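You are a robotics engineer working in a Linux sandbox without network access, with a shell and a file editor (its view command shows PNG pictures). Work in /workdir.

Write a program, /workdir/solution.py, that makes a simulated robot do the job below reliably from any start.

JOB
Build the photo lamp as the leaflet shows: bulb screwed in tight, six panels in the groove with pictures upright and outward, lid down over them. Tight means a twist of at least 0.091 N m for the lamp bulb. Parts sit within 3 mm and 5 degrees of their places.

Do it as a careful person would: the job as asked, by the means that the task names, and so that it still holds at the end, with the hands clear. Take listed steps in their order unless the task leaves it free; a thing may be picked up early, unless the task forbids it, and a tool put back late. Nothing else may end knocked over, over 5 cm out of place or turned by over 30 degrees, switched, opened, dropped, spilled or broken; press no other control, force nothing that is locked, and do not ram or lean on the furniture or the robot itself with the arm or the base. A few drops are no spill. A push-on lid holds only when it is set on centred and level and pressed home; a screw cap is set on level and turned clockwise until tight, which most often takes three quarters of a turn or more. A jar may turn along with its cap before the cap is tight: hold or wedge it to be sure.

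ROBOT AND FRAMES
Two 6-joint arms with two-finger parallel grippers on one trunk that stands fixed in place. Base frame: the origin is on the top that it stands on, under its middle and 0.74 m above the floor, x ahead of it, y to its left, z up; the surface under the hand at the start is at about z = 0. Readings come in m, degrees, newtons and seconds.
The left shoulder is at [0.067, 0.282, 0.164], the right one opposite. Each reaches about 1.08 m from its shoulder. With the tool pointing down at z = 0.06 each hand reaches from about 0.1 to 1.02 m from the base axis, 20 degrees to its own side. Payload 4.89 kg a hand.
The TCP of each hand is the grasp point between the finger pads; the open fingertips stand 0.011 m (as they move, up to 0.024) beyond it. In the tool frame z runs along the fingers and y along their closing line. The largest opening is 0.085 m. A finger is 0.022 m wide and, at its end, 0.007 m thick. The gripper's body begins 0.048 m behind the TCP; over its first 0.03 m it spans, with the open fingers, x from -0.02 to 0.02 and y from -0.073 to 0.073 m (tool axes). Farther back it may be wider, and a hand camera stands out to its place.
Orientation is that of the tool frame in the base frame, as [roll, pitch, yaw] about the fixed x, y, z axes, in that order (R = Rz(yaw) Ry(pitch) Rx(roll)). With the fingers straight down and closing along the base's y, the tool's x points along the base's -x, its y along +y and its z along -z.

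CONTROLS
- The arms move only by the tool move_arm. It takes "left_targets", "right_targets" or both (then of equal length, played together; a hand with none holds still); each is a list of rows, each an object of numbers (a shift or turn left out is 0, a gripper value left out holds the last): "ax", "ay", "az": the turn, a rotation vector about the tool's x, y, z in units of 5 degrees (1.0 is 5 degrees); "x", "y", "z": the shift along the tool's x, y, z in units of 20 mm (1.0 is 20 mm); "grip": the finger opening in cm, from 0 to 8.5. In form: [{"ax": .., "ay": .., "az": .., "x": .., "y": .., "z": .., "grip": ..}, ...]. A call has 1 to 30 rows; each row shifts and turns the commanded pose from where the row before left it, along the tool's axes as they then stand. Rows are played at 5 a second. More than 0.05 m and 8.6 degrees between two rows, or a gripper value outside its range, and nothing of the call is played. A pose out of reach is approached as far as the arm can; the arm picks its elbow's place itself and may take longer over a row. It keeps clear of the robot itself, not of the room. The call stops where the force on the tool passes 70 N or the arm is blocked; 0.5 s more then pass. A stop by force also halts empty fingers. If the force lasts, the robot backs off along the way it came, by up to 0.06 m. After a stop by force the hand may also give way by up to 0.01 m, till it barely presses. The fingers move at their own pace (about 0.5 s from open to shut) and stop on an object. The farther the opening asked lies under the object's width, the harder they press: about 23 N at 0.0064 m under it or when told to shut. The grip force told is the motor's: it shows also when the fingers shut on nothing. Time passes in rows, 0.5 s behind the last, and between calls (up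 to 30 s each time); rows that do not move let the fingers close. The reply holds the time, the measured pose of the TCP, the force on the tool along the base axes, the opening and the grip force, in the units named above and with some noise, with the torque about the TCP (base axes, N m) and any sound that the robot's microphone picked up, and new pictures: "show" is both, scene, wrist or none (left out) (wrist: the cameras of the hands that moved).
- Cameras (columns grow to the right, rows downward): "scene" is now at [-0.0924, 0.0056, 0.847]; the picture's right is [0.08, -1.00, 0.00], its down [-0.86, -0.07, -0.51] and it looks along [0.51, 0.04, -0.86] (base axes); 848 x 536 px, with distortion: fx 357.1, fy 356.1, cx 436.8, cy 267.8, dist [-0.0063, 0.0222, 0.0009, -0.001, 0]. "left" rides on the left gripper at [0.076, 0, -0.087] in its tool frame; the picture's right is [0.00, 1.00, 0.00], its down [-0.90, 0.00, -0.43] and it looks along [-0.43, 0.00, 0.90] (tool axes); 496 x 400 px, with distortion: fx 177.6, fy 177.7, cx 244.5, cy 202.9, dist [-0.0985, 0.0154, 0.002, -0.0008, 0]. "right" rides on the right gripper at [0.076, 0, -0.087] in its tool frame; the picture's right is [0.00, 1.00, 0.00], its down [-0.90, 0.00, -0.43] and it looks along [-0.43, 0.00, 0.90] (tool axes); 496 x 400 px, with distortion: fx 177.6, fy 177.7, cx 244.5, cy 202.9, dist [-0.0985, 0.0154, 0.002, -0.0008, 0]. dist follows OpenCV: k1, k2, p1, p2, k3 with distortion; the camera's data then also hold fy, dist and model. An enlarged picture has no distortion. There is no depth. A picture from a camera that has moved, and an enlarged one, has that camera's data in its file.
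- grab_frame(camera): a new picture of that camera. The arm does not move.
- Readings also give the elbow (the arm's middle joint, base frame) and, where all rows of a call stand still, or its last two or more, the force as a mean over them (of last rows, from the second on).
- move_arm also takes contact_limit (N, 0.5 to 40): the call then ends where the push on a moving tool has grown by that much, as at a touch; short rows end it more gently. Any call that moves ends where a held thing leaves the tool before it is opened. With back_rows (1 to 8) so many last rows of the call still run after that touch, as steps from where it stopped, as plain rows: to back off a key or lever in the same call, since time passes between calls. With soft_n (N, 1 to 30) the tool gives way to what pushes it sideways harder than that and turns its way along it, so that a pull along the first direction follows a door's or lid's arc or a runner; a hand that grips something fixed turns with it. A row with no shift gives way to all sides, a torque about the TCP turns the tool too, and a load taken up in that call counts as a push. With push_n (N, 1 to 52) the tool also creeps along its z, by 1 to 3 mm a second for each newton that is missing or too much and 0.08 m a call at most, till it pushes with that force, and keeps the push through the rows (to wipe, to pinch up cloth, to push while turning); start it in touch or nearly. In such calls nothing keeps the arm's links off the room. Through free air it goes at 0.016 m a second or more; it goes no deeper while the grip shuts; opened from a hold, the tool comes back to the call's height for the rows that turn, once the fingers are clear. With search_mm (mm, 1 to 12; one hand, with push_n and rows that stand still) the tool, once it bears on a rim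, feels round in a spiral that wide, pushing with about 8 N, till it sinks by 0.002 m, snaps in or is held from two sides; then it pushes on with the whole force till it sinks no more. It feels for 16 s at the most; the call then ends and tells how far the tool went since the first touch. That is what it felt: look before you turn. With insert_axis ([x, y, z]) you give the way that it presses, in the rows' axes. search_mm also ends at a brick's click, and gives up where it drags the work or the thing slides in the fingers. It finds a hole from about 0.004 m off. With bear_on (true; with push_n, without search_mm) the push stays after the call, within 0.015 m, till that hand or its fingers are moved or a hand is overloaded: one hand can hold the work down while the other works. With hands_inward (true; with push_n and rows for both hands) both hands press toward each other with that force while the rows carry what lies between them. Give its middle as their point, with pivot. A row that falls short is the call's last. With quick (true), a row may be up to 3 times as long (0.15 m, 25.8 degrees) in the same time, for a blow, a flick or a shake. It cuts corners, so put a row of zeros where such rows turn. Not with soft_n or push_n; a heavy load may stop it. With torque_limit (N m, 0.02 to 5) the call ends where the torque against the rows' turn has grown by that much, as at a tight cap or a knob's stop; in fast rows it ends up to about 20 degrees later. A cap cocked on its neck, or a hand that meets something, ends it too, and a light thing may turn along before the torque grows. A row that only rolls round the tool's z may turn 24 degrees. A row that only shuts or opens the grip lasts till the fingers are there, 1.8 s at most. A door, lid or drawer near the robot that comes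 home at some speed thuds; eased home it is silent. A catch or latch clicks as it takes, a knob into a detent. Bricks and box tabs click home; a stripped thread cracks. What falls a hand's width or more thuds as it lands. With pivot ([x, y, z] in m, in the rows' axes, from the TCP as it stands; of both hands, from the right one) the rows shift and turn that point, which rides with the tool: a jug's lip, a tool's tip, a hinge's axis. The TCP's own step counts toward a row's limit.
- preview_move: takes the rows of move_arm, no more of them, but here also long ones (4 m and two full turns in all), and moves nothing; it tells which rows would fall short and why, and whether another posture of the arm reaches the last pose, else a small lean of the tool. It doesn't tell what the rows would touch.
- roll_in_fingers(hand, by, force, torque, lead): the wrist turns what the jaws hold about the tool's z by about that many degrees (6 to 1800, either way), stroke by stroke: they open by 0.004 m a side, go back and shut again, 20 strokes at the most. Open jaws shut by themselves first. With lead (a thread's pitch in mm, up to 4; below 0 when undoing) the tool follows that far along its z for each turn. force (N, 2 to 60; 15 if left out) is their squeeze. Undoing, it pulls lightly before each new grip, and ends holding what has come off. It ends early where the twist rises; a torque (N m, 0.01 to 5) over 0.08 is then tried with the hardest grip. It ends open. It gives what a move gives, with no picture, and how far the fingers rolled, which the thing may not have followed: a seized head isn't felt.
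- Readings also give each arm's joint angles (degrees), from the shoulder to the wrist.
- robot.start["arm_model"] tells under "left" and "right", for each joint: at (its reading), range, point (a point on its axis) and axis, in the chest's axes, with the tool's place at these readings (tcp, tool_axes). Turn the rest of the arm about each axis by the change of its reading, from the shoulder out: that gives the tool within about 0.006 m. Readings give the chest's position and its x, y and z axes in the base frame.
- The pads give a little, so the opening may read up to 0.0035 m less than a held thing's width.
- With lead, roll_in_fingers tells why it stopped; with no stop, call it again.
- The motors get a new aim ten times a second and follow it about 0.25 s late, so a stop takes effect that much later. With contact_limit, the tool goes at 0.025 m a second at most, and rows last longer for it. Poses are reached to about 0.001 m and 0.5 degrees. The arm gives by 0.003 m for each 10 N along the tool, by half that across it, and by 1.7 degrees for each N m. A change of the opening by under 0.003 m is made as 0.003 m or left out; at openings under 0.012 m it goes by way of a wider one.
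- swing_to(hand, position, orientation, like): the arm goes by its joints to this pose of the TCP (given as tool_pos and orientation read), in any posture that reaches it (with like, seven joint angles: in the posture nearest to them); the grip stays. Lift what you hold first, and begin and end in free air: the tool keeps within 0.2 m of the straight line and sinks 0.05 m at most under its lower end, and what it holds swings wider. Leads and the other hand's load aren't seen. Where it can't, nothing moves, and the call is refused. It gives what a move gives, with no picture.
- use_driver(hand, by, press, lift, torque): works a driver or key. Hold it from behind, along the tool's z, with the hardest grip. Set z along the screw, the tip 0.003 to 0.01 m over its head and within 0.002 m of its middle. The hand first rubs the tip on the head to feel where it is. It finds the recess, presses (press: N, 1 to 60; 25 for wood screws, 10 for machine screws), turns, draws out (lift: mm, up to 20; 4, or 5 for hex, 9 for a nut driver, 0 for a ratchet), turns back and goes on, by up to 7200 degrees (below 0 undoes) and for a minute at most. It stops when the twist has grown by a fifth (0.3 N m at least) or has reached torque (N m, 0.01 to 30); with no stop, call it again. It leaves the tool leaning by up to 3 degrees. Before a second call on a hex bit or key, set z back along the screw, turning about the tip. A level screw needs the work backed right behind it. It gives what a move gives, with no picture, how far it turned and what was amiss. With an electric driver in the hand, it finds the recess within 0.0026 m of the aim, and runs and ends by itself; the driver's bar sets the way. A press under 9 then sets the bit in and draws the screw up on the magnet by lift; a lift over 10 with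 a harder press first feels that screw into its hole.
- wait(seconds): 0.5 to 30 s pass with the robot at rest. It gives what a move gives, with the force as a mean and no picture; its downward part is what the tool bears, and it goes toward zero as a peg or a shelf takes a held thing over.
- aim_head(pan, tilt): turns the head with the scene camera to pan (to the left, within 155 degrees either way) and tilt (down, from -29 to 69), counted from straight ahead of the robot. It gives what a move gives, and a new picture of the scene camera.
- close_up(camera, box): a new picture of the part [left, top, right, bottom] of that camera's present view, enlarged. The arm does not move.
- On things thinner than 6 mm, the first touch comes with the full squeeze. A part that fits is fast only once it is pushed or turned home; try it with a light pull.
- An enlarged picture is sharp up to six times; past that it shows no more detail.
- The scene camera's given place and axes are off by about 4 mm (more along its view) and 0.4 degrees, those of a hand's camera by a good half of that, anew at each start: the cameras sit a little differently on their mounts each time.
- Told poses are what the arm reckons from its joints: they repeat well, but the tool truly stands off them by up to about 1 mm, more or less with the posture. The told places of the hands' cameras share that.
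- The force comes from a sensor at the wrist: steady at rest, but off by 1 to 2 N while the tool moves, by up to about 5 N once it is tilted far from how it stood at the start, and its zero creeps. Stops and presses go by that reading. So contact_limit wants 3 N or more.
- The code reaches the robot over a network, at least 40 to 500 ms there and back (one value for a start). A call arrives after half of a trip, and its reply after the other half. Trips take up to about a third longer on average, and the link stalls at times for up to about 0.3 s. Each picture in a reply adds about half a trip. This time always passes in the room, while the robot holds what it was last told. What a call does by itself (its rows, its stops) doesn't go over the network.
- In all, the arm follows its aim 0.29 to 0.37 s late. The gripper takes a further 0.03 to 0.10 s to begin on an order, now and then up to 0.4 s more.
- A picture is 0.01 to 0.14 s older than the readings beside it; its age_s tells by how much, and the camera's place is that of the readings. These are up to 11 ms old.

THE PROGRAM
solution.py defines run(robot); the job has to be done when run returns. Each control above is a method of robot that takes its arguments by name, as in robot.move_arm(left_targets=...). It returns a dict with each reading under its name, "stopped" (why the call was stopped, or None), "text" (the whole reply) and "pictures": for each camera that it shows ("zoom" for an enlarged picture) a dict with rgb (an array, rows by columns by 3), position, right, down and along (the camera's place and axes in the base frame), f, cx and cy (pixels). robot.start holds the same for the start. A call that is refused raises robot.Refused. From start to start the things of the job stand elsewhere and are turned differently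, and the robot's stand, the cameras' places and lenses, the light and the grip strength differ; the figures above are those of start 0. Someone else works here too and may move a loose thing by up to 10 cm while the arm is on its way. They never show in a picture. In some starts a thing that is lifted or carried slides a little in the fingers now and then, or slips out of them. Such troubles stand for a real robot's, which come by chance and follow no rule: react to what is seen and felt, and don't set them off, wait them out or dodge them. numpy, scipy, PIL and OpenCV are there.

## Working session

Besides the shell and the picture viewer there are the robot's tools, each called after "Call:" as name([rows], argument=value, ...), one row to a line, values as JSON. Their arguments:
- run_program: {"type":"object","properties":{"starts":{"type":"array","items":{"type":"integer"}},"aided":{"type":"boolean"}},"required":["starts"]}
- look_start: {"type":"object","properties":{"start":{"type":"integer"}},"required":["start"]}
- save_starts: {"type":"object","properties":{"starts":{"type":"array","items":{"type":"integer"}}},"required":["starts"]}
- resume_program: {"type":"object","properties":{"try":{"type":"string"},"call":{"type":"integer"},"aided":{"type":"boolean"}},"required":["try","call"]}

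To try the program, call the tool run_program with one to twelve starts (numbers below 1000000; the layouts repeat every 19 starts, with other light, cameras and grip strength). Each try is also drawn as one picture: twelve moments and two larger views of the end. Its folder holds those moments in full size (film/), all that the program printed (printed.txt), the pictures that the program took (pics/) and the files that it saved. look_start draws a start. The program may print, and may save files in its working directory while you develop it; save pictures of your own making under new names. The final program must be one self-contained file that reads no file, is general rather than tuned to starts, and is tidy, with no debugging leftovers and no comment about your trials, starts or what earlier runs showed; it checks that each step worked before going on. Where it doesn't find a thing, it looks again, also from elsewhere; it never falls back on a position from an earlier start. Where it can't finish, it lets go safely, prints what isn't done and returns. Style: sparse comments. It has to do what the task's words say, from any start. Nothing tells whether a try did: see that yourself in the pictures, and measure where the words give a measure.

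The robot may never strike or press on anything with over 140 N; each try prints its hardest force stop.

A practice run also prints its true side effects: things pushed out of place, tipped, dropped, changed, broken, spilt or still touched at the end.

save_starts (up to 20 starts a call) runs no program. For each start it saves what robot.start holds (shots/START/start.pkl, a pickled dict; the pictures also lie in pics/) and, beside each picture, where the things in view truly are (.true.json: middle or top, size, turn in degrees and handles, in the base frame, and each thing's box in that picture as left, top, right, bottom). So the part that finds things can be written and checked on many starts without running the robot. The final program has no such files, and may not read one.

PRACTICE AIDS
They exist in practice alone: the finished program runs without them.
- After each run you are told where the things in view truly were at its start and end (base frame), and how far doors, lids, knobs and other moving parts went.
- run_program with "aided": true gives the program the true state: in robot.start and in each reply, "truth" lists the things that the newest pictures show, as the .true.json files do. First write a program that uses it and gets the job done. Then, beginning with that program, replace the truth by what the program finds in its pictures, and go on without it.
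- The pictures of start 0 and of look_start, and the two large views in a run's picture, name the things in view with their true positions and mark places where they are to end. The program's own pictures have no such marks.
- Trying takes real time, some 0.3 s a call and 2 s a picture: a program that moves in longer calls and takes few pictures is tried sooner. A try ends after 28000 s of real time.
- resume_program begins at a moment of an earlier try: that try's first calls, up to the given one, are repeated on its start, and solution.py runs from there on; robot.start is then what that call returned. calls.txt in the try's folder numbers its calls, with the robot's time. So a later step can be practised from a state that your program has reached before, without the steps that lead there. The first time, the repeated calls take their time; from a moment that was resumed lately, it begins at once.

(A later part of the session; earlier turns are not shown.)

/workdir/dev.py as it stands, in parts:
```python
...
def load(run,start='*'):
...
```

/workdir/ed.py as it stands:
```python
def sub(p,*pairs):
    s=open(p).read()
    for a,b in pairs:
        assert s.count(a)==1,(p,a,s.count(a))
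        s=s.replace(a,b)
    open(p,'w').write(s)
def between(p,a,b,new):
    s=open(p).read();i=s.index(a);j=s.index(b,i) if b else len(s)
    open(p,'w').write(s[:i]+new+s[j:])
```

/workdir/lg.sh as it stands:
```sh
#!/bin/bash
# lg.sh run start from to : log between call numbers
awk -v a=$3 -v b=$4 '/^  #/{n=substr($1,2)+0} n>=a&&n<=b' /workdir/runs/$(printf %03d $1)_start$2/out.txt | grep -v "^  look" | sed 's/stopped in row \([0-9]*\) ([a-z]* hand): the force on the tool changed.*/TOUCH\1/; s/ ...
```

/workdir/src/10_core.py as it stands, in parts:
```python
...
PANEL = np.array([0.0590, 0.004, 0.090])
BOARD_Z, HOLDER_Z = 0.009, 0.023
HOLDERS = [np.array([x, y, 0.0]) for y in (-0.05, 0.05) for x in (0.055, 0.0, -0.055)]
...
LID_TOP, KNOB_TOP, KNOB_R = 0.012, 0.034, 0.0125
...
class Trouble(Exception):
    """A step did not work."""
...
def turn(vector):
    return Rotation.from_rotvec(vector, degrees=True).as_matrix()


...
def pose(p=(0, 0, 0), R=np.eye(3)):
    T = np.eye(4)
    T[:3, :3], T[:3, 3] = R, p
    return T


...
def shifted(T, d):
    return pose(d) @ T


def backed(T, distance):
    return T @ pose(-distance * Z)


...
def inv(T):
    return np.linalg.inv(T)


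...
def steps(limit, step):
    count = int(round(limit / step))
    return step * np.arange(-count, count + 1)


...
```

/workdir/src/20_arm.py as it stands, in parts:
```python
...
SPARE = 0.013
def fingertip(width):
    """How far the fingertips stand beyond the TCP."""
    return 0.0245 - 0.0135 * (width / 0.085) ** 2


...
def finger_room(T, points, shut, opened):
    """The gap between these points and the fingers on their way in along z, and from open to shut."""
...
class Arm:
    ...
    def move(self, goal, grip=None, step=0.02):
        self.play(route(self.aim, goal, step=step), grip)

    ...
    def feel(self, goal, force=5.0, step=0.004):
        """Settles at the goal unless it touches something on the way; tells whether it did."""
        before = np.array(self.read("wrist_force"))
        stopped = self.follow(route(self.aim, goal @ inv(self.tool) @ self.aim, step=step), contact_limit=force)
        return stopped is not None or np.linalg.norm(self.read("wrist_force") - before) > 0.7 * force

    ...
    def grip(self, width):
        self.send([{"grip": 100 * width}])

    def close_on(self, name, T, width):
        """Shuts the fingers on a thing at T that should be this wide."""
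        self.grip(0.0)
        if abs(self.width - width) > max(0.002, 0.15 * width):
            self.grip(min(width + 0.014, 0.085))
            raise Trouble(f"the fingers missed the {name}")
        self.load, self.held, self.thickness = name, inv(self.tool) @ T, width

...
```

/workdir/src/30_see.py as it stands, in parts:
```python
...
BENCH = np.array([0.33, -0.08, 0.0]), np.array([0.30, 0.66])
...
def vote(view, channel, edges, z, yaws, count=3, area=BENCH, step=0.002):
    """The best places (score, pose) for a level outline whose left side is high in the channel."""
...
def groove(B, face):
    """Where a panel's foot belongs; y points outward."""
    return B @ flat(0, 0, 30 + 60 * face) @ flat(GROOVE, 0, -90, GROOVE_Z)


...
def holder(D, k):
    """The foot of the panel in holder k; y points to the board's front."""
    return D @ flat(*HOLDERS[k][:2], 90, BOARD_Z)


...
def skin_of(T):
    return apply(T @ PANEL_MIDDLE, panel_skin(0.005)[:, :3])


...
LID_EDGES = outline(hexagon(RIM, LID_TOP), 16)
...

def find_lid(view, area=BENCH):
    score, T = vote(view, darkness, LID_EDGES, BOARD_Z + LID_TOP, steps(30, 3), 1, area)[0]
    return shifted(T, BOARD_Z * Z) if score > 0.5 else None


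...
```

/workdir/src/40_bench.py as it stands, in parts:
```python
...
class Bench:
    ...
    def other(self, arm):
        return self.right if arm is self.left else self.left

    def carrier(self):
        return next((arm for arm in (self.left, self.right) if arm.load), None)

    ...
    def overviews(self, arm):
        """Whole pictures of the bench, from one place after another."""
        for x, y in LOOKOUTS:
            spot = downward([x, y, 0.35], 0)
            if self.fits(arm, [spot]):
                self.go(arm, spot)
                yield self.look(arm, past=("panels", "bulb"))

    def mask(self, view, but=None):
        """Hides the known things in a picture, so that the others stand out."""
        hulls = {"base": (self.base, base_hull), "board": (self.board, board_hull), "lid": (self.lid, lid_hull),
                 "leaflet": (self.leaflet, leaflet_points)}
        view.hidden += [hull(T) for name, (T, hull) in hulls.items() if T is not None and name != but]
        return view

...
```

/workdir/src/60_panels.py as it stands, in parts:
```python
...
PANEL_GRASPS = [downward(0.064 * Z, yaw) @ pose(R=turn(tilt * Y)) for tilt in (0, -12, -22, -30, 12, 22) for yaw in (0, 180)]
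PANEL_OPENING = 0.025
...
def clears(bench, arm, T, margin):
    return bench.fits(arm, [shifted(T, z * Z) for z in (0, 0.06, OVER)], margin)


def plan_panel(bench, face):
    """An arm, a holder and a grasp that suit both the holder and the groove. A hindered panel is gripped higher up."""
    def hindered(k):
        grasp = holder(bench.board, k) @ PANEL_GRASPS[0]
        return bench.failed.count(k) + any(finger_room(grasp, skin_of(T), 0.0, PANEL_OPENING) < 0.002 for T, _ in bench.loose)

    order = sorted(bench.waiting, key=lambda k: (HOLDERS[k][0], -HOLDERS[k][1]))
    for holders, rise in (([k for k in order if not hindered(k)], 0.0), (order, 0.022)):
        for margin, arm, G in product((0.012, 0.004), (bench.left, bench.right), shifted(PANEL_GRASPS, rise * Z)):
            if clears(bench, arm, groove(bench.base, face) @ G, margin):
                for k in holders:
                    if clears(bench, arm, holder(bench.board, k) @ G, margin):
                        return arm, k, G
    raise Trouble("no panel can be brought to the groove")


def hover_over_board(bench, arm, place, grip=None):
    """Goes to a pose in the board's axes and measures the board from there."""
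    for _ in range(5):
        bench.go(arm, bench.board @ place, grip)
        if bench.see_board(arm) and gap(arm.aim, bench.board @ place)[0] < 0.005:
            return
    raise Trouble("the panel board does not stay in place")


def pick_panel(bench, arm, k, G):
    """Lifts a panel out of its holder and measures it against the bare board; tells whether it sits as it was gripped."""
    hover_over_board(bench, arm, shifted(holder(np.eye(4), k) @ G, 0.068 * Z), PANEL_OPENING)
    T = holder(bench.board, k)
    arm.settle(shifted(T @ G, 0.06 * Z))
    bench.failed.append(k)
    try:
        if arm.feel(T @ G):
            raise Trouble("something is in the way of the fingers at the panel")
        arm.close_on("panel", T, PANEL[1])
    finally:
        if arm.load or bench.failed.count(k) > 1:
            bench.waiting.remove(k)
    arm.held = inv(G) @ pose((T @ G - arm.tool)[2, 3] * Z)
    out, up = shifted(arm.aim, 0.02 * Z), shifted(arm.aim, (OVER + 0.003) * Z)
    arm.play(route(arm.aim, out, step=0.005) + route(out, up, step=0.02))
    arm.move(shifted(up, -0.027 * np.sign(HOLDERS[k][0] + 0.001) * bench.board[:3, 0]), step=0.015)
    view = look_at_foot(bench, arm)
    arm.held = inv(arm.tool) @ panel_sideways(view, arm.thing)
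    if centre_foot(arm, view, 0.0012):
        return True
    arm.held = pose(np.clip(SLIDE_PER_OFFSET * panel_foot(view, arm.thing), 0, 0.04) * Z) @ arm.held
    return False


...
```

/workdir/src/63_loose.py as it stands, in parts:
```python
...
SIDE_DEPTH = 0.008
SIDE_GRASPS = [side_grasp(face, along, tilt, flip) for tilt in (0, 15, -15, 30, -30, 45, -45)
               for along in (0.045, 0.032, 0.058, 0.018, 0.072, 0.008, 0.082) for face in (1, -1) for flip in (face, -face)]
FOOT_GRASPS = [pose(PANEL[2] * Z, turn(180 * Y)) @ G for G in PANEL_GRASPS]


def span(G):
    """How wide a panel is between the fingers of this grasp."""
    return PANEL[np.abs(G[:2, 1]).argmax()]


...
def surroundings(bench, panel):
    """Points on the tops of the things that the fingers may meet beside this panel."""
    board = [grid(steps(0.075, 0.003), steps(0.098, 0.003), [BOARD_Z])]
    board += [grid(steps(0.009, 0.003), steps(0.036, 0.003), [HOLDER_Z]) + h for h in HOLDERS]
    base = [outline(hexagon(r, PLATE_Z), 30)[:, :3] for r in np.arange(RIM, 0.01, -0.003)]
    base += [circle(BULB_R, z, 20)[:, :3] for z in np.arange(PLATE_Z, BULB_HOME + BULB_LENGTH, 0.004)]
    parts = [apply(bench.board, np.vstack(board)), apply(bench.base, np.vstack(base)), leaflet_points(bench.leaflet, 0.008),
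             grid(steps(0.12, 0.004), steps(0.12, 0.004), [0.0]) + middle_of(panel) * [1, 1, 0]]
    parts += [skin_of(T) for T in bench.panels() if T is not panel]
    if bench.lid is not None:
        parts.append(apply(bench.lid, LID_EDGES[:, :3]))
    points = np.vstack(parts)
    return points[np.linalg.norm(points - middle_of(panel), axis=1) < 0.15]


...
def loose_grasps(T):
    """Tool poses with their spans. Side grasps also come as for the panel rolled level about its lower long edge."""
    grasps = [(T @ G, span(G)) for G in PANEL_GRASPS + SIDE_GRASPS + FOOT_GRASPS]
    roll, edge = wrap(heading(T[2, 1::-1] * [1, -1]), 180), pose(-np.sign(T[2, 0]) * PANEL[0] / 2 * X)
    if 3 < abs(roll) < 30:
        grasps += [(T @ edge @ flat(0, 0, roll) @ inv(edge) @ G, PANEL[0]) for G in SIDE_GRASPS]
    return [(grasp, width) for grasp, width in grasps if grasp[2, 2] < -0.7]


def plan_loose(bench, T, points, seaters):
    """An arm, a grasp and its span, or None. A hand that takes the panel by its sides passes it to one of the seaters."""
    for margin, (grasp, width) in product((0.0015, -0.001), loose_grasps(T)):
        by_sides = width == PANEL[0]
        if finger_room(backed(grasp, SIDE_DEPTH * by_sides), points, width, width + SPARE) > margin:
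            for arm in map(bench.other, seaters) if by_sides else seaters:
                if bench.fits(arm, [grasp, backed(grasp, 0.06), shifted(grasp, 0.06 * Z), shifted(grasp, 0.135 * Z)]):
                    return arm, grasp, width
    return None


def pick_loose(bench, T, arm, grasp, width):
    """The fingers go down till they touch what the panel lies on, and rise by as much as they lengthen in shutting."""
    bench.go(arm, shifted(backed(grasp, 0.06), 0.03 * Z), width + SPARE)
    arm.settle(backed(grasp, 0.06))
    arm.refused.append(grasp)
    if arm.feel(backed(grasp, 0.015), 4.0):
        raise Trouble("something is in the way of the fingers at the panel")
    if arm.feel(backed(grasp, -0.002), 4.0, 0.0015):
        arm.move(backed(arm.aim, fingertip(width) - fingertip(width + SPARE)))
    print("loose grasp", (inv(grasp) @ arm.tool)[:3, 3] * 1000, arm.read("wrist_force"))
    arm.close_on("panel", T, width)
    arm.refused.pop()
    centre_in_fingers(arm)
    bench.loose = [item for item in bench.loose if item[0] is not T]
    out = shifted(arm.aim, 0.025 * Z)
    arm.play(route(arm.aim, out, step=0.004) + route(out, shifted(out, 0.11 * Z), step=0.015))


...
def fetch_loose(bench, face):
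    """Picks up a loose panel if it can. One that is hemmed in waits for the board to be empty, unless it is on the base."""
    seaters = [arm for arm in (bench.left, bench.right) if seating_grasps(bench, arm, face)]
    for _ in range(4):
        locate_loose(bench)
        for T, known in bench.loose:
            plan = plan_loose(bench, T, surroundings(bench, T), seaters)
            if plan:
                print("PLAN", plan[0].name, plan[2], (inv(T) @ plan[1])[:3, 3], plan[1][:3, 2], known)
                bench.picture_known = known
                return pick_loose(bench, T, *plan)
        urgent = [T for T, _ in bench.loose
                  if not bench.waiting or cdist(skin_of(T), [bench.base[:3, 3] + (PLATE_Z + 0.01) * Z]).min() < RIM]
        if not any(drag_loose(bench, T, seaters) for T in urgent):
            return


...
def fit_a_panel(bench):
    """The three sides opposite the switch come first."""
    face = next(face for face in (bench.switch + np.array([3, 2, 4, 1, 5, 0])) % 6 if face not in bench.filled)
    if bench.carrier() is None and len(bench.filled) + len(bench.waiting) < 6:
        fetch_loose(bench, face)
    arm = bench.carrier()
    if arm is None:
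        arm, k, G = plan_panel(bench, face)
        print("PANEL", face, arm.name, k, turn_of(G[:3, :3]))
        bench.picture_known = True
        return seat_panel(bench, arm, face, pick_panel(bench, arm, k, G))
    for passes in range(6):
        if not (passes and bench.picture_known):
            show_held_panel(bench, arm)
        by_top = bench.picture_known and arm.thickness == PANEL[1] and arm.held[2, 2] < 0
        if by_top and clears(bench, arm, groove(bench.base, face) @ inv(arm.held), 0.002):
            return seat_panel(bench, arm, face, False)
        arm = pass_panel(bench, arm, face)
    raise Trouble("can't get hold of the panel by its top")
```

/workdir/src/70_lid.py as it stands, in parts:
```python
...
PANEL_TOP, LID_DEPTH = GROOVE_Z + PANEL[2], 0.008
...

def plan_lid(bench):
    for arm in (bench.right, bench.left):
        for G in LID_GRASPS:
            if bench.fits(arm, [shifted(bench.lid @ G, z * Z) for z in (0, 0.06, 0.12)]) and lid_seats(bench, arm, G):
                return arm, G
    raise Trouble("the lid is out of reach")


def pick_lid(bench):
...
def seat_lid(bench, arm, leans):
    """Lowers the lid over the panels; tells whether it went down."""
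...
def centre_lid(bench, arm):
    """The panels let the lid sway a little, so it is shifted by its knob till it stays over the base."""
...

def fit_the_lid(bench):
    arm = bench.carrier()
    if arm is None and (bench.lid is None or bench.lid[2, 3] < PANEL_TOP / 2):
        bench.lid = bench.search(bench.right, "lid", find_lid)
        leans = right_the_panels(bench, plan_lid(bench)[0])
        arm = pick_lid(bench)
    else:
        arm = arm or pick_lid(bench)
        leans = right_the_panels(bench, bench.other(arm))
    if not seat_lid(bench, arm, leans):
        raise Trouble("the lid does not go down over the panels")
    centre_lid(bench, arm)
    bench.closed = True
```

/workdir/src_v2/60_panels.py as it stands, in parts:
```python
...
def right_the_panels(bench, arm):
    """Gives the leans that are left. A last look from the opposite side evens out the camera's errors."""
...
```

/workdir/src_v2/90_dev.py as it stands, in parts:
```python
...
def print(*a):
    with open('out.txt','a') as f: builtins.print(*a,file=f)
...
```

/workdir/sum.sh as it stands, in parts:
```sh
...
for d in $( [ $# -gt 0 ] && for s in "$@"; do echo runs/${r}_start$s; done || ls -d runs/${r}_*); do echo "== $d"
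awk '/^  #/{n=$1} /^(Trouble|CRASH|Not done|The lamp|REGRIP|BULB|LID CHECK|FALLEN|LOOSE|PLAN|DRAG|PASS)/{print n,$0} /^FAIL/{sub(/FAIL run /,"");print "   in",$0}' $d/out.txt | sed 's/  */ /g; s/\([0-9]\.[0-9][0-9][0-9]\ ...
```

```bash
cd /workdir; for s in 44 50 55 47 49; do echo == $s; awk '/^  #/{n=$1} /^LOOSE/{L=$0} /^PLAN/{print n,L; print "    ",$0} /^loose grasp/{g=$0;f=1} f&&/ grip /{print "    ",g,"w",$(NF-1),$NF;f=0}' runs/030_start$s/out.txt | sed 's/  */ /g; s/\([0-9]\.[0-9]\{3\}\)[0-9]*/\1/g; s/\[ /[/g; s/ \]/]/g; s/LOOSE [0-9.]* //; s/loose grasp//' | paste - - - | tr -d '\t' | sed 's/\[[-0-9.]*, [^]]*\]//; s/True\|False//; s/\b0\././g' ; done; grep -n "70 N\|force on the tool pass" runs/030_start44/out.txt | cut -c1-220
```

```text
== 44
#163 [.241 .249 .054] [-.998 -.037 .046] [-.046 .000 -.998] .682 131 PLAN left .004 [. -. .026] [-.046 .000 -.998]   [.118 -.619 2.128]  w .003 39.9
#233 [.230 .154 .054] [-.982 -.046 .179] [.181 -.043 .982] .554 46 PLAN left .059 [-. .010 .055] [.566 .063 -.821]   [-.298 .884 1.247]  w .0 34.4
#442 [.170 .155 .002] [.047 .000 .998] [.049 -.998 -.002] .677 130 PLAN right .059 [. .01 .045] [-.047 -.000 -.998]   [.398 -.063 -7.683]  w .0 33.3
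#475 [.161 .155 .002] [-.036 -.005 .999] [.044 -.999 -.003] .817 157 PLAN right .059 [-. .01 .032] [.036 .005 -.999]   [.521 -.413 -7.289]  w .0 34.9
#507 [.172 .157 .002] [-.039 -.003 .999] [-.036 .999 .001] .812 156 PLAN left .059 [. .01 .045] [.039 .003 -.999]   [-.402 .002 -7.770]  w the mea
#537 [.180 .156 .002] [-.031 -.001 .999] [.048 -.998 .000] .755 145 PLAN right .059 [. .01 .045] [.031 .001 -.999]   [-.423 -.606 -6.975]  w .0 33.6
#594 [.150 .172 .002] [.004 -.010 .999] [-.064 .997 .010] .802 154 PLAN left .059 [. .01 .058] [-.004 .010 -.999]   [.385 -.061 -7.514]  w .059 43.7
== 50
#163 [.241 .060 .001] [.013 .057 .998] [-.702 -.709 .050] .734 141 PLAN right .059 [. .010 .092] [.487 .461 -.741]   [.431 -.184 -12.017]  w .0 32.0
#402 [.261 -.020 .056] [-.967 -.246 -.052] [.050 .013 -.998] .758 107 PLAN left .004 [. -. .026] [.050 .013 -.998]   [.146 .394 1.614]  w .004 35.9
#517 [.199 .060 .002] [.015 -.022 .999] [-.690 -.722 -.005] .75 144 PLAN right .059 [. .01 .072] [-.015 .022 -.999]   [-.075 .216 -7.443]  w .059 39.7
== 55
#188 [.241 -.004 .056] [.743 -.666 .052] [-.037 .036 .998] .791 129 PLAN left .004 [. . .064] [.037 -.036 -.998]   [-.245 -.257 1.393]  w .004 21.8
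#296 [.267 .030 .043] [.361 .880 .306] [.120 .281 -.951] .849 135 PLAN right .059 [. .011 .078] [-.252 -.621 -.741]   [.181 -.376 2.223]  w .059 25.9
#401 [.248 .220 .026] [.001 .045 .999] [.999 .034 -.002] .786 151 PLAN right .059 [. .01 .045] [-.001 -.045 -.999]   [.410 .514 1.285]  w .072 25.2
#433 [.247 .219 .025] [-.008 -.007 .999] [-.999 -.034 -.008] .729 140 PLAN right .059 [-. .01 .045] [.008 .007 -.999]   [.026 -.123 2.654]  w .072 25.7
#465 [.247 .219 .025] [-.000 -.029 .999] [.999 .033 .001] .697 134 PLAN left .059 [. .01 .045] [.000 .029 -.999]   [-.105 .210 1.511]  w .072 25.9
#495 [.248 .219 .025] [.051 .004 .998] [-.998 -.027 .051] .692 133 PLAN left .059 [. .01 .045] [-.051 -.004 -.998]   [-.046 -.450 2.324]  w .072 25.0
#526 [.248 .219 .025] [.002 -.027 .999] [-.999 -.028 .001] .718 138 PLAN right .059 [. .01 .072] [-.002 .027 -.999]   [.310 -.157 1.855]  w .059 25.7
== 47
#320 [.289 -.005 .031] [.208 .623 .753] [.236 .715 -.657] .877 107 PLAN right .059 [. .011 .029] [-.140 -.417 -.897]   [.106 .174 2.472]  w .059 26.0
#426 [.265 .134 .020] [-.355 -.027 .934] [-.057 .998 .007] .843 162 PLAN right .059 [-.001 -.001 .045] [-.000 .007 -1.]   [.334 .054 -7.616]  w .055 25.8
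== 49
#230 [.419 -.023 .002] [.015 .010 .999] [.371 -.928 .003] .75 144 PLAN right .059 [. .01 .045] [-.015 -.010 -.999]   [-.539 -.664 -7.477]  w .059 35.6
537:  #515 grip l t 1099.6 [0.1723, 0.1554, 0.0278] err [ 1.2 -1.4  7.9] [-0.2 -0.3 -0.4] F [0.3, 0.0, 0.6] T -0.03 w 0.0 31.0 stopped in row 1 (left hand): the force on the tool passed its limit at 70 N (the readings ar
```

```bash
cd /workdir; for a in "44 448 452" "44 481 484" "44 601 604" "49 236 240" "50 523 527"; do ./lg.sh 30 $a 150 | grep "#" | sed 's/err \[\([^]]*\)\] \[[^]]*\]/e[\1]/; s/ T [-0-9.]* / /'; echo; done; ./lg.sh 30 44 171 173 130;  awk '/^  #/{n=$1} /^  look/{l=$2} /^(LOOSE|search)/{print n,l,$0}' runs/030_start52/out.txt | sed 's/  */ /g; s/\([0-9]\.[0-9][0-9][0-9]\)[0-9]*/\1/g' | cut -c1-120| awk 'NR<7 || (NR>18&&NR<26)'; ./lg.sh 30 52 336 341 120 | grep grip
```

```text
 #448 go r [0.1722,0.1544,0.0268] e[1.6 -1.6 -3.] F [0.8,0.0,-0.3] w 0.0723 0.1 
 #449 go r [0.1707,0.1548,0.0174] e[0. 0. 0.] F [-0.3,-0.3,0.9] w 0.0723 0.1 TOUCH10
 #450 go r [0.1708,0.1547,0.0202] e[-0. -0.1 -0.4] F [0.2,0.1,-0.8] w 0.0723 0.0 
 #451 grip r [0.1707,0.1558,0.0278] e[-0.1 1. 7.2] F [0.7,-0.6,16.8] w 0.0 33.3 
 #452 grip r [0.1705,0.1554,0.0275] e[-0.3 0.6 6.9] F [0.3,-0.5,-0.3] w 0.073 0.0 

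 #481 go r [0.16,0.1673,0.0275] e[0.4 0.2 -0.] F [0.8,0.0,-0.8] w 0.073 0.1 
 #482 go r [0.1601,0.1674,0.0169] e[0. 0. 0.] F [0.6,-0.4,0.7] w 0.073 0.4 TOUCH10
 #483 go r [0.1601,0.1673,0.0202] e[0.1 -0.1 0.1] F [-0.2,-0.4,-0.7] w 0.073 0.0 
 #484 grip r [0.16,0.1696,0.0278] e[0. 2.2 7.7] F [0.0,0.5,17.3] w 0.0 34.9 

 #601 go l [0.1513,0.1596,0.0191] e[0.1 0.4 0.1] F [-0.3,0.3,-0.9] w 0.0723 0.0 
 #602 grip l [0.1511,0.1596,0.0195] e[-0.1 0.4 0.5] F [-0.5,1.0,2.4] w 0.0595 43.7 
 #603 go l [0.1506,0.1593,0.1535] e[-0.5 -0. -0.5] F [-0.5,0.5,-1.7] w 0.0595 43.7 
 #604 go l [0.2997,-0.0507,0.1796] e[-0.1 -0.5 0.] F [0.4,1.1,-3.9] w 0.0595 43.7 

 #236 go r [0.4189,-0.0228,0.0274] e[1.5 0.2 -0.4] F [0.0,-0.3,0.4] w 0.0725 0.2 
 #237 go r [0.4188,-0.0234,0.0167] e[0. 0. 0.] F [0.4,1.0,1.1] w 0.072 0.1 TOUCH10
 #238 go r [0.419,-0.0234,0.0194] e[0.2 -0. -0.5] F [0.7,0.5,0.4] w 0.0725 0.0 
 #239 grip r [0.4187,-0.0235,0.0199] e[-0.1 -0.1 0.] F [0.3,0.0,0.7] w 0.0592 35.6 
 #240 go r [0.4179,-0.0232,0.1547] e[-0.9 -0. -0.2] F [-0.3,0.2,0.1] w 0.0592 35.8 

 #523 go r [0.1814,0.0402,0.0278] e[0.8 -0.8 0.] F [0.0,-0.5,0.9] w 0.0724 0.1 
 #524 go r [0.1814,0.0401,0.0167] e[0. 0. 0.] F [-0.4,-0.3,2.0] w 0.0724 0.3 TOUCH10
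 #525 go r [0.1814,0.0401,0.0193] e[-0. 0.1 -0.6] F [-0.3,-0.8,0.0] w 0.0724 0.1 
 #526 grip r [0.1814,0.0401,0.02] e[-0. 0.1 0.1] F [0.2,-1.1,0.1] w 0.0595 39.7 
 #527 go r [0.1812,0.0402,0.1545] e[-0.1 -0.1 -0.4] F [-0.1,-0.8,-1.2] w 0.0595 39.9 

 #171 grip l [0.2437,0.2486,0.0701] err [0.3 -0.3 -0.3] [0.3 0.2 -0.2] F [-1.6,0.1,0.1] T -0.06 w 0.0038 39.9 
 #172 go l [0.2427,0.2488,0.2049] err [-0.5 -0.2 -0.5] [0.3 0.1 -0.1] F [0.1,0.1,-0.6] T -0.01 w 0.0038 39.2 
 #173 go l [0.2484,0.2154,0.202] err [0. 0. 0.] [0. 0. 0.] F [-0.4,0.7,-0.7] T -0.03 w 0.0 32.9 STOP5 the held thing left the tool
Trouble with panel 1 of 6: the panel slipped out of the fingers
FAIL run fit_a_panel show_held_panel meet go travel play follow follow check_hold
#192 35 search [ 0.199 -0.072 0. ] 3 0.311 [0.213 0.003 0.048]
#202 38 LOOSE 0.299 [0.213 0.002 0.051] [ 0.943 0.013 -0.33 ] [0.33 0.004 0.944 ] 0.947 90
#231 44 search [0.213 0.002 0. ] 3 0.277 [0.212 0.002 0.043]
#241 47 LOOSE 0.302 [0.213 0.002 0.051] [ 0.943 0.011 -0.332] [0.332 0.004 0.943] 0.906 87
#270 53 search [0.213 0.002 0. ] 3 0.275 [0.212 0.003 0.045]
#279 56 LOOSE 0.300 [0.213 0.002 0.051] [-0.943 -0.013 0.332] [0.332 0.004 0.943] 0.863 82
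#432 96 search [0.229 0.077 0. ] 3 0.005 [0.237 0.022 0.046]
#441 99 search [ 0.255 -0.124 0. ] 3 0.283 [0.232 0.014 0.053]
#451 102 LOOSE 0.511 [0.232 0.015 0.064] [-0.972 0.229 -0.044] [0.054 0.405 0.912] 0.317 61
#451 102 search [ 0.255 -0.124 0. ] 3 0.023 [ 0.226 -0.164 0.070]
#460 105 search [ 0.33 -0.2 0. ] 3 0.261 [0.233 0.008 0.067]
#470 108 LOOSE 0.523 [0.232 0.015 0.064 ] [ 0.976 -0.215 0.031] [-0.057 -0.394 -0.917] 0.369 71
#470 108 search [ 0.33 -0.2 0. ] 3 0.009 [ 0.208 -0.090 0.059]
 #339 grip l [0.2259,0.0276,0.0967] err [-1.2 0.6 3.8] [-0.3 0.1 0.1] F [-1.1,-0.1,7.4] T 0.01 w 0.0096 32.4 
 #340 grip l [0.2257,0.0275,0.0967] err [-1.4 0.5 3.8] [-0.2 0.1 0.1] F [0.5,0.0,-0.8] T 0.0 w 0.0185 0.0 
```

```bash
cd /workdir; python - <<'E'
from ed import *
sub('src/20_arm.py',('''        self.grip(0.0)
        if abs(self.width - width) > max(0.002, 0.15 * width):
            self.grip(min(width + 0.014, 0.085))
            raise Trouble(f"the fingers missed the {name}")
''','''        for opening in {True: (width - 0.012, 0.0), False: (0.0,)}[width > 0.04]:
            self.grip(opening)
            if abs(self.width - width) > max(0.002, 0.15 * width):
                self.grip(min(width + 0.014, 0.085))
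                raise Trouble(f"the fingers missed the {name}")
'''))
sub('src/20_arm.py',('{True: (width - 0.012, 0.0), False: (0.0,)}[width > 0.04]','(width - 0.012, 0.0) if width > 0.04 else (0.0,)'))
between('src/60_panels.py','def plan_panel','def hover_over','''def hindered(bench, k):
    """Whether a loose panel lies where the fingers would go at this holder."""
    return any(finger_room(holder(bench.board, k) @ PANEL_GRASPS[0], skin_of(T), 0.0, PANEL_OPENING) < 0.002 for T, _ in bench.loose)


def plan_panel(bench, face):
    """An arm, a holder and a grasp that suit both the holder and the groove."""
    order = sorted(bench.waiting, key=lambda k: (HOLDERS[k][0], -HOLDERS[k][1]))
    for holders in ([k for k in order if k not in bench.failed and not hindered(bench, k)], order):
        for margin, arm, G in product((0.012, 0.004), (bench.left, bench.right), PANEL_GRASPS):
            if clears(bench, arm, groove(bench.base, face) @ G, margin):
                for k in holders:
                    if clears(bench, arm, holder(bench.board, k) @ G, margin):
                        return arm, k, G
    raise Trouble("no panel can be brought to the groove")


''')
sub('src/60_panels.py',('if arm.load or bench.failed.count(k) > 1:','if arm.load or (bench.failed.count(k) > 1 and not hindered(bench, k)):'))
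sub('src/63_loose.py',('''FOOT_GRASPS = [pose(PANEL[2] * Z, turn(180 * Y)) @ G for G in PANEL_GRASPS]
''','''CORNER_GRASPS = [shifted(G, [x, 0, z]) for x, z in product((0, 0.02, -0.02, 0.029, -0.029), (0.01, 0.024)) for G in PANEL_GRASPS]
END_FOR_END = pose(PANEL[2] * Z, turn(180 * Y))
FOOT_GRASPS = [END_FOR_END @ G for G in PANEL_GRASPS]
'''),
('if T is not panel]','if not np.allclose(T, panel)]'),
('''    grasps = [(T @ G, span(G)) for G in PANEL_GRASPS + SIDE_GRASPS + FOOT_GRASPS]
''','''    grasps = [(T @ G, span(G)) for G in PANEL_GRASPS + SIDE_GRASPS + FOOT_GRASPS]
    grasps += [(end @ G, PANEL[1]) for G in CORNER_GRASPS for end in (T, T @ END_FOR_END)]
'''),
('''    for margin, (grasp, width) in product((0.0015, -0.001), loose_grasps(T)):
        by_sides = width == PANEL[0]
        if finger_room(backed(grasp, SIDE_DEPTH * by_sides), points, width, width + SPARE) > margin:
''','''    for (margin, short), (grasp, width) in product(((0.0015, 0), (0.0015, SIDE_DEPTH), (-0.001, SIDE_DEPTH)), loose_grasps(T)):
        by_sides = width == PANEL[0]
        if finger_room(backed(grasp, short * by_sides), points, width, width + SPARE) > margin:
'''),
('''    """The fingers go down till they touch what the panel lies on, and rise by as much as they lengthen in shutting."""''','''    """The fingers go down till they touch what the panel lies on."""'''),
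('''    if arm.feel(backed(grasp, -0.002), 4.0, 0.0015):
        arm.move(backed(arm.aim, fingertip(width) - fingertip(width + SPARE)))
''','''    arm.feel(backed(grasp, -0.002), 4.0, 0.0015)
'''),
('''    bench.loose = [item for item in bench.loose if item[0] is not T]
''','''    bench.loose = [item for item in bench.loose if item[0] is not T]
    bench.waiting = [k for k in bench.waiting if not np.allclose(holder(bench.board, k), T)]
'''),
('''    """Picks up a loose panel if it can. One that is hemmed in waits for the board to be empty, unless it is on the base."""''',
'''    """Picks up a loose panel, or one that it leans on. One that is hemmed in waits its turn, unless it is on the base."""'''),
('''        for T, known in bench.loose:
''','''        last = all(hindered(bench, k) for k in bench.waiting)
        for T, known in bench.loose + [(holder(bench.board, k), True) for k in bench.waiting if last]:
'''),
('if not bench.waiting or cdist','if last or cdist'),
('''arm.thickness == PANEL[1] and arm.held[2, 2] < 0
''','''arm.thickness == PANEL[1] and arm.held[2, 2] < 0 and abs(inv(arm.held)[0, 3]) < 0.008
'''))
sub('src/30_see.py',('''def find_lid(view, area=BENCH):
    score, T = vote(view, darkness, LID_EDGES, BOARD_Z + LID_TOP, steps(30, 3), 1, area)[0]
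    return shifted(T, BOARD_Z * Z) if score > 0.5 else None
''','''def find_lid(view, area=BENCH, z=BOARD_Z):
    score, T = vote(view, darkness, LID_EDGES, z + LID_TOP, steps(30, 3), 1, area)[0]
    print("lid vote", z, score, T[:3, 3])
    return shifted(T, z * Z) if score > 0.5 else None
'''))
between('src/70_lid.py','def fit_the_lid',None,'''def fit_the_lid(bench):
    arm = bench.carrier()
    if arm is None:
        locate_lid(bench)
        if bench.lid[2, 3] > PANEL_TOP / 2:
            arm = pick_lid(bench)
    leans = right_the_panels(bench, bench.other(arm) if arm else plan_lid(bench)[0])
    arm = arm or pick_lid(bench)
    if not seat_lid(bench, arm, leans):
        raise Trouble("the lid does not go down over the panels")
    centre_lid(bench, arm)
    bench.closed = True


''')
sub('src/70_lid.py',('''def plan_lid(bench):''','''def locate_lid(bench):
    """Looks on the bench, then on top of the lamp."""
    for view in bench.overviews(bench.right):
        on_lamp = find_lid(view, (bench.base[:3, 3], 0.07), PANEL_TOP)
        on_bench = find_lid(bench.mask(view, "lid"))
        bench.lid = on_lamp if on_bench is None else on_bench
        if bench.lid is not None:
            return
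    raise Trouble("can't find the lid")


def plan_lid(bench):'''))
E
./lg.sh 30 53 451 524 120 | grep -v "^ #" | cut -c1-110 | head -30; ./lg.sh 30 53 521 523 120
cat > t18.py <<'E'
from dev import *
for st in (53,49,56):
  V=load(30,st)
  for i,v in enumerate(V):
    if v.dist is not None and len(v.state['filled'])==6 and v.held is None and i<len(V)-20+(st!=53)*20:
        v.hidden=[];B=v.state['base']
        sc,T=vote(v, darkness, LID_EDGES, PANEL_TOP + LID_TOP, steps(30, 3), 1, (B[:3,3],.07))[0]
        print(st,i,v.eye.round(2),round(sc,2),T[:2,3])
E
python t18.py
```

```text
Trouble with the lid: the lid slipped out of the fingers
FAIL run fit_the_lid seat_lid go travel play follow follow check_hold
CHECKPOINT 458 the lid
base [0.0969 -0.4199] -21.0890 0.9807 102
LEANS right [3. 0.3 0.2 0.2 1.2 -5.3] [0.6 0.9 1. 0.7 0.5 0.8] [0.2738 -0.097]
nudged 5 -5.3 0.6267
nudged 0 3.0 -0.1847
base [-0.4888 -0.0799] -21.0979 1.0 104
LEANS right [-0.2 0.3 -0.3 -0.2 1.1 1.8] [0.8 1. 0.9 0.7 0.5 0.6] [0.2733 -0.0971]
nudged 5 1.8000 -1.4623
base [0.1445 0.3434] -21.0614 1.0 114
LEANS right [-0.3 -0.1 -0.5 -0.1 1.4 3.3] [0.9 0.9 0.8 0.6 0.4 0.9] [0.2734 -0.0967]
nudged 5 3.3 -1.1816
base [-0.0576 0.3527] -21.0537 1.0 120
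LEANS right [-0.2 -0.1 -0.4 0. 1.6 -1.5] [0.9 0.9 0.8 0.6 0.4 1.] [0.2733 -0.0964]
base [0.3824 -0.0932] -21.1017 0.7864 81
LEANS right [-0.6 -0.1 -0.1 0.4 1.5 -2.] [0.7 0.4 0.9 0.8 0.5 0.6] [0.2737 -0.0965]
lid [0.0013 0.0014 -0.0001 -6.2554 0.1588 -0.0598] 0.8916 [0.3257 -0.2231 0.0089] [0.0417 0.1007 0.994]
lid [0.0004 0.0004 -0.0009 0.2922 0.049 -0.016] 0.7488 [0.3262 -0.223 0.0079] [0.0407 0.0957 0.9946]
held lid [-0.378 0.3284 -0.4044] [-0.303 0.0109 -0.0783] 0.775 62
Trouble with the lid: the lid slipped out of the fingers
FAIL run fit_the_lid seat_lid go travel play follow follow check_hold
 #523 go r [0.2754,-0.0987,0.1747] err [0. 0. 0.] [0. 0. 0.] F [-0.1,0.2,-0.1] T 0.02 w 0.0 18.2 STOP4 the held thing le
Trouble with the lid: the lid slipped out of the fingers
FAIL run fit_the_lid seat_lid go travel play follow follow check_hold
53 64 [ 0.26 -0.2   0.43] 0.34 [ 0.2801 -0.115 ]
53 72 [0.46 0.35 0.52] 0.24 [ 0.2757 -0.1046]
53 73 [ 0.22 -0.12  0.27] 0.29 [ 0.2757 -0.1166]
53 74 [ 0.26 -0.2   0.44] 0.27 [ 0.2657 -0.1286]
53 83 [0.46 0.35 0.52] 0.5 [ 0.2835 -0.1004]
53 84 [ 0.21 -0.07  0.26] 0.43 [ 0.2755 -0.1084]
53 85 [ 0.26 -0.2   0.44] 0.41 [ 0.2795 -0.1144]
53 86 [0.26 0.1  0.43] 0.54 [ 0.2795 -0.1064]
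53 87 [ 0.23 -0.38  0.44] 0.42 [ 0.2795 -0.1164]
53 88 [ 0.35 -0.05  0.44] 0.44 [ 0.2815 -0.1084]
53 89 [ 0.18 -0.05  0.43] 0.48 [ 0.2795 -0.1084]
53 90 [0.46 0.35 0.52] 0.53 [ 0.2835 -0.1004]
53 91 [ 0.18 -0.05  0.43] 0.48 [ 0.2795 -0.1084]
53 92 [ 0.26 -0.2   0.44] 0.41 [ 0.2795 -0.1144]
53 93 [0.26 0.1  0.43] 0.53 [ 0.2795 -0.1064]
53 94 [ 0.23 -0.38  0.43] 0.42 [ 0.2795 -0.1164]
53 95 [ 0.35 -0.05  0.43] 0.45 [ 0.2835 -0.1084]
53 96 [ 0.18 -0.05  0.43] 0.5 [ 0.2795 -0.1084]
53 97 [0.46 0.35 0.52] 0.53 [ 0.2835 -0.1004]
53 98 [ 0.18 -0.05  0.43] 0.5 [ 0.2795 -0.1084]
53 99 [ 0.26 -0.2   0.43] 0.41 [ 0.2795 -0.1144]
53 100 [0.26 0.1  0.43] 0.55 [ 0.2795 -0.1064]
53 101 [ 0.23 -0.38  0.43] 0.41 [ 0.2795 -0.1164]
53 102 [ 0.35 -0.05  0.44] 0.45 [ 0.2835 -0.1084]
53 103 [ 0.18 -0.05  0.44] 0.51 [ 0.2795 -0.1084]
53 104 [0.46 0.35 0.52] 0.54 [ 0.2835 -0.1004]
53 105 [ 0.18 -0.05  0.44] 0.52 [ 0.2795 -0.1084]
53 106 [ 0.26 -0.2   0.43] 0.41 [ 0.2795 -0.1144]
49 54 [ 0.25 -0.2   0.44] 0.28 [ 0.3223 -0.1279]
49 62 [0.46 0.36 0.53] 0.18 [ 0.3071 -0.0879]
49 63 [ 0.28 -0.23  0.27] 0.15 [ 0.3171 -0.0899]
49 64 [ 0.25 -0.2   0.44] 0.27 [ 0.3051 -0.1019]
56 68 [ 0.25 -0.2   0.43] 0.22 [ 0.3214 -0.0898]
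56 76 [0.46 0.36 0.53] 0.19 [ 0.3227 -0.065 ]
56 77 [ 0.22 -0.28  0.28] 0.0 [ 0.2527 -0.121 ]
56 78 [ 0.25 -0.2   0.44] 0.29 [ 0.3127 -0.071 ]
```

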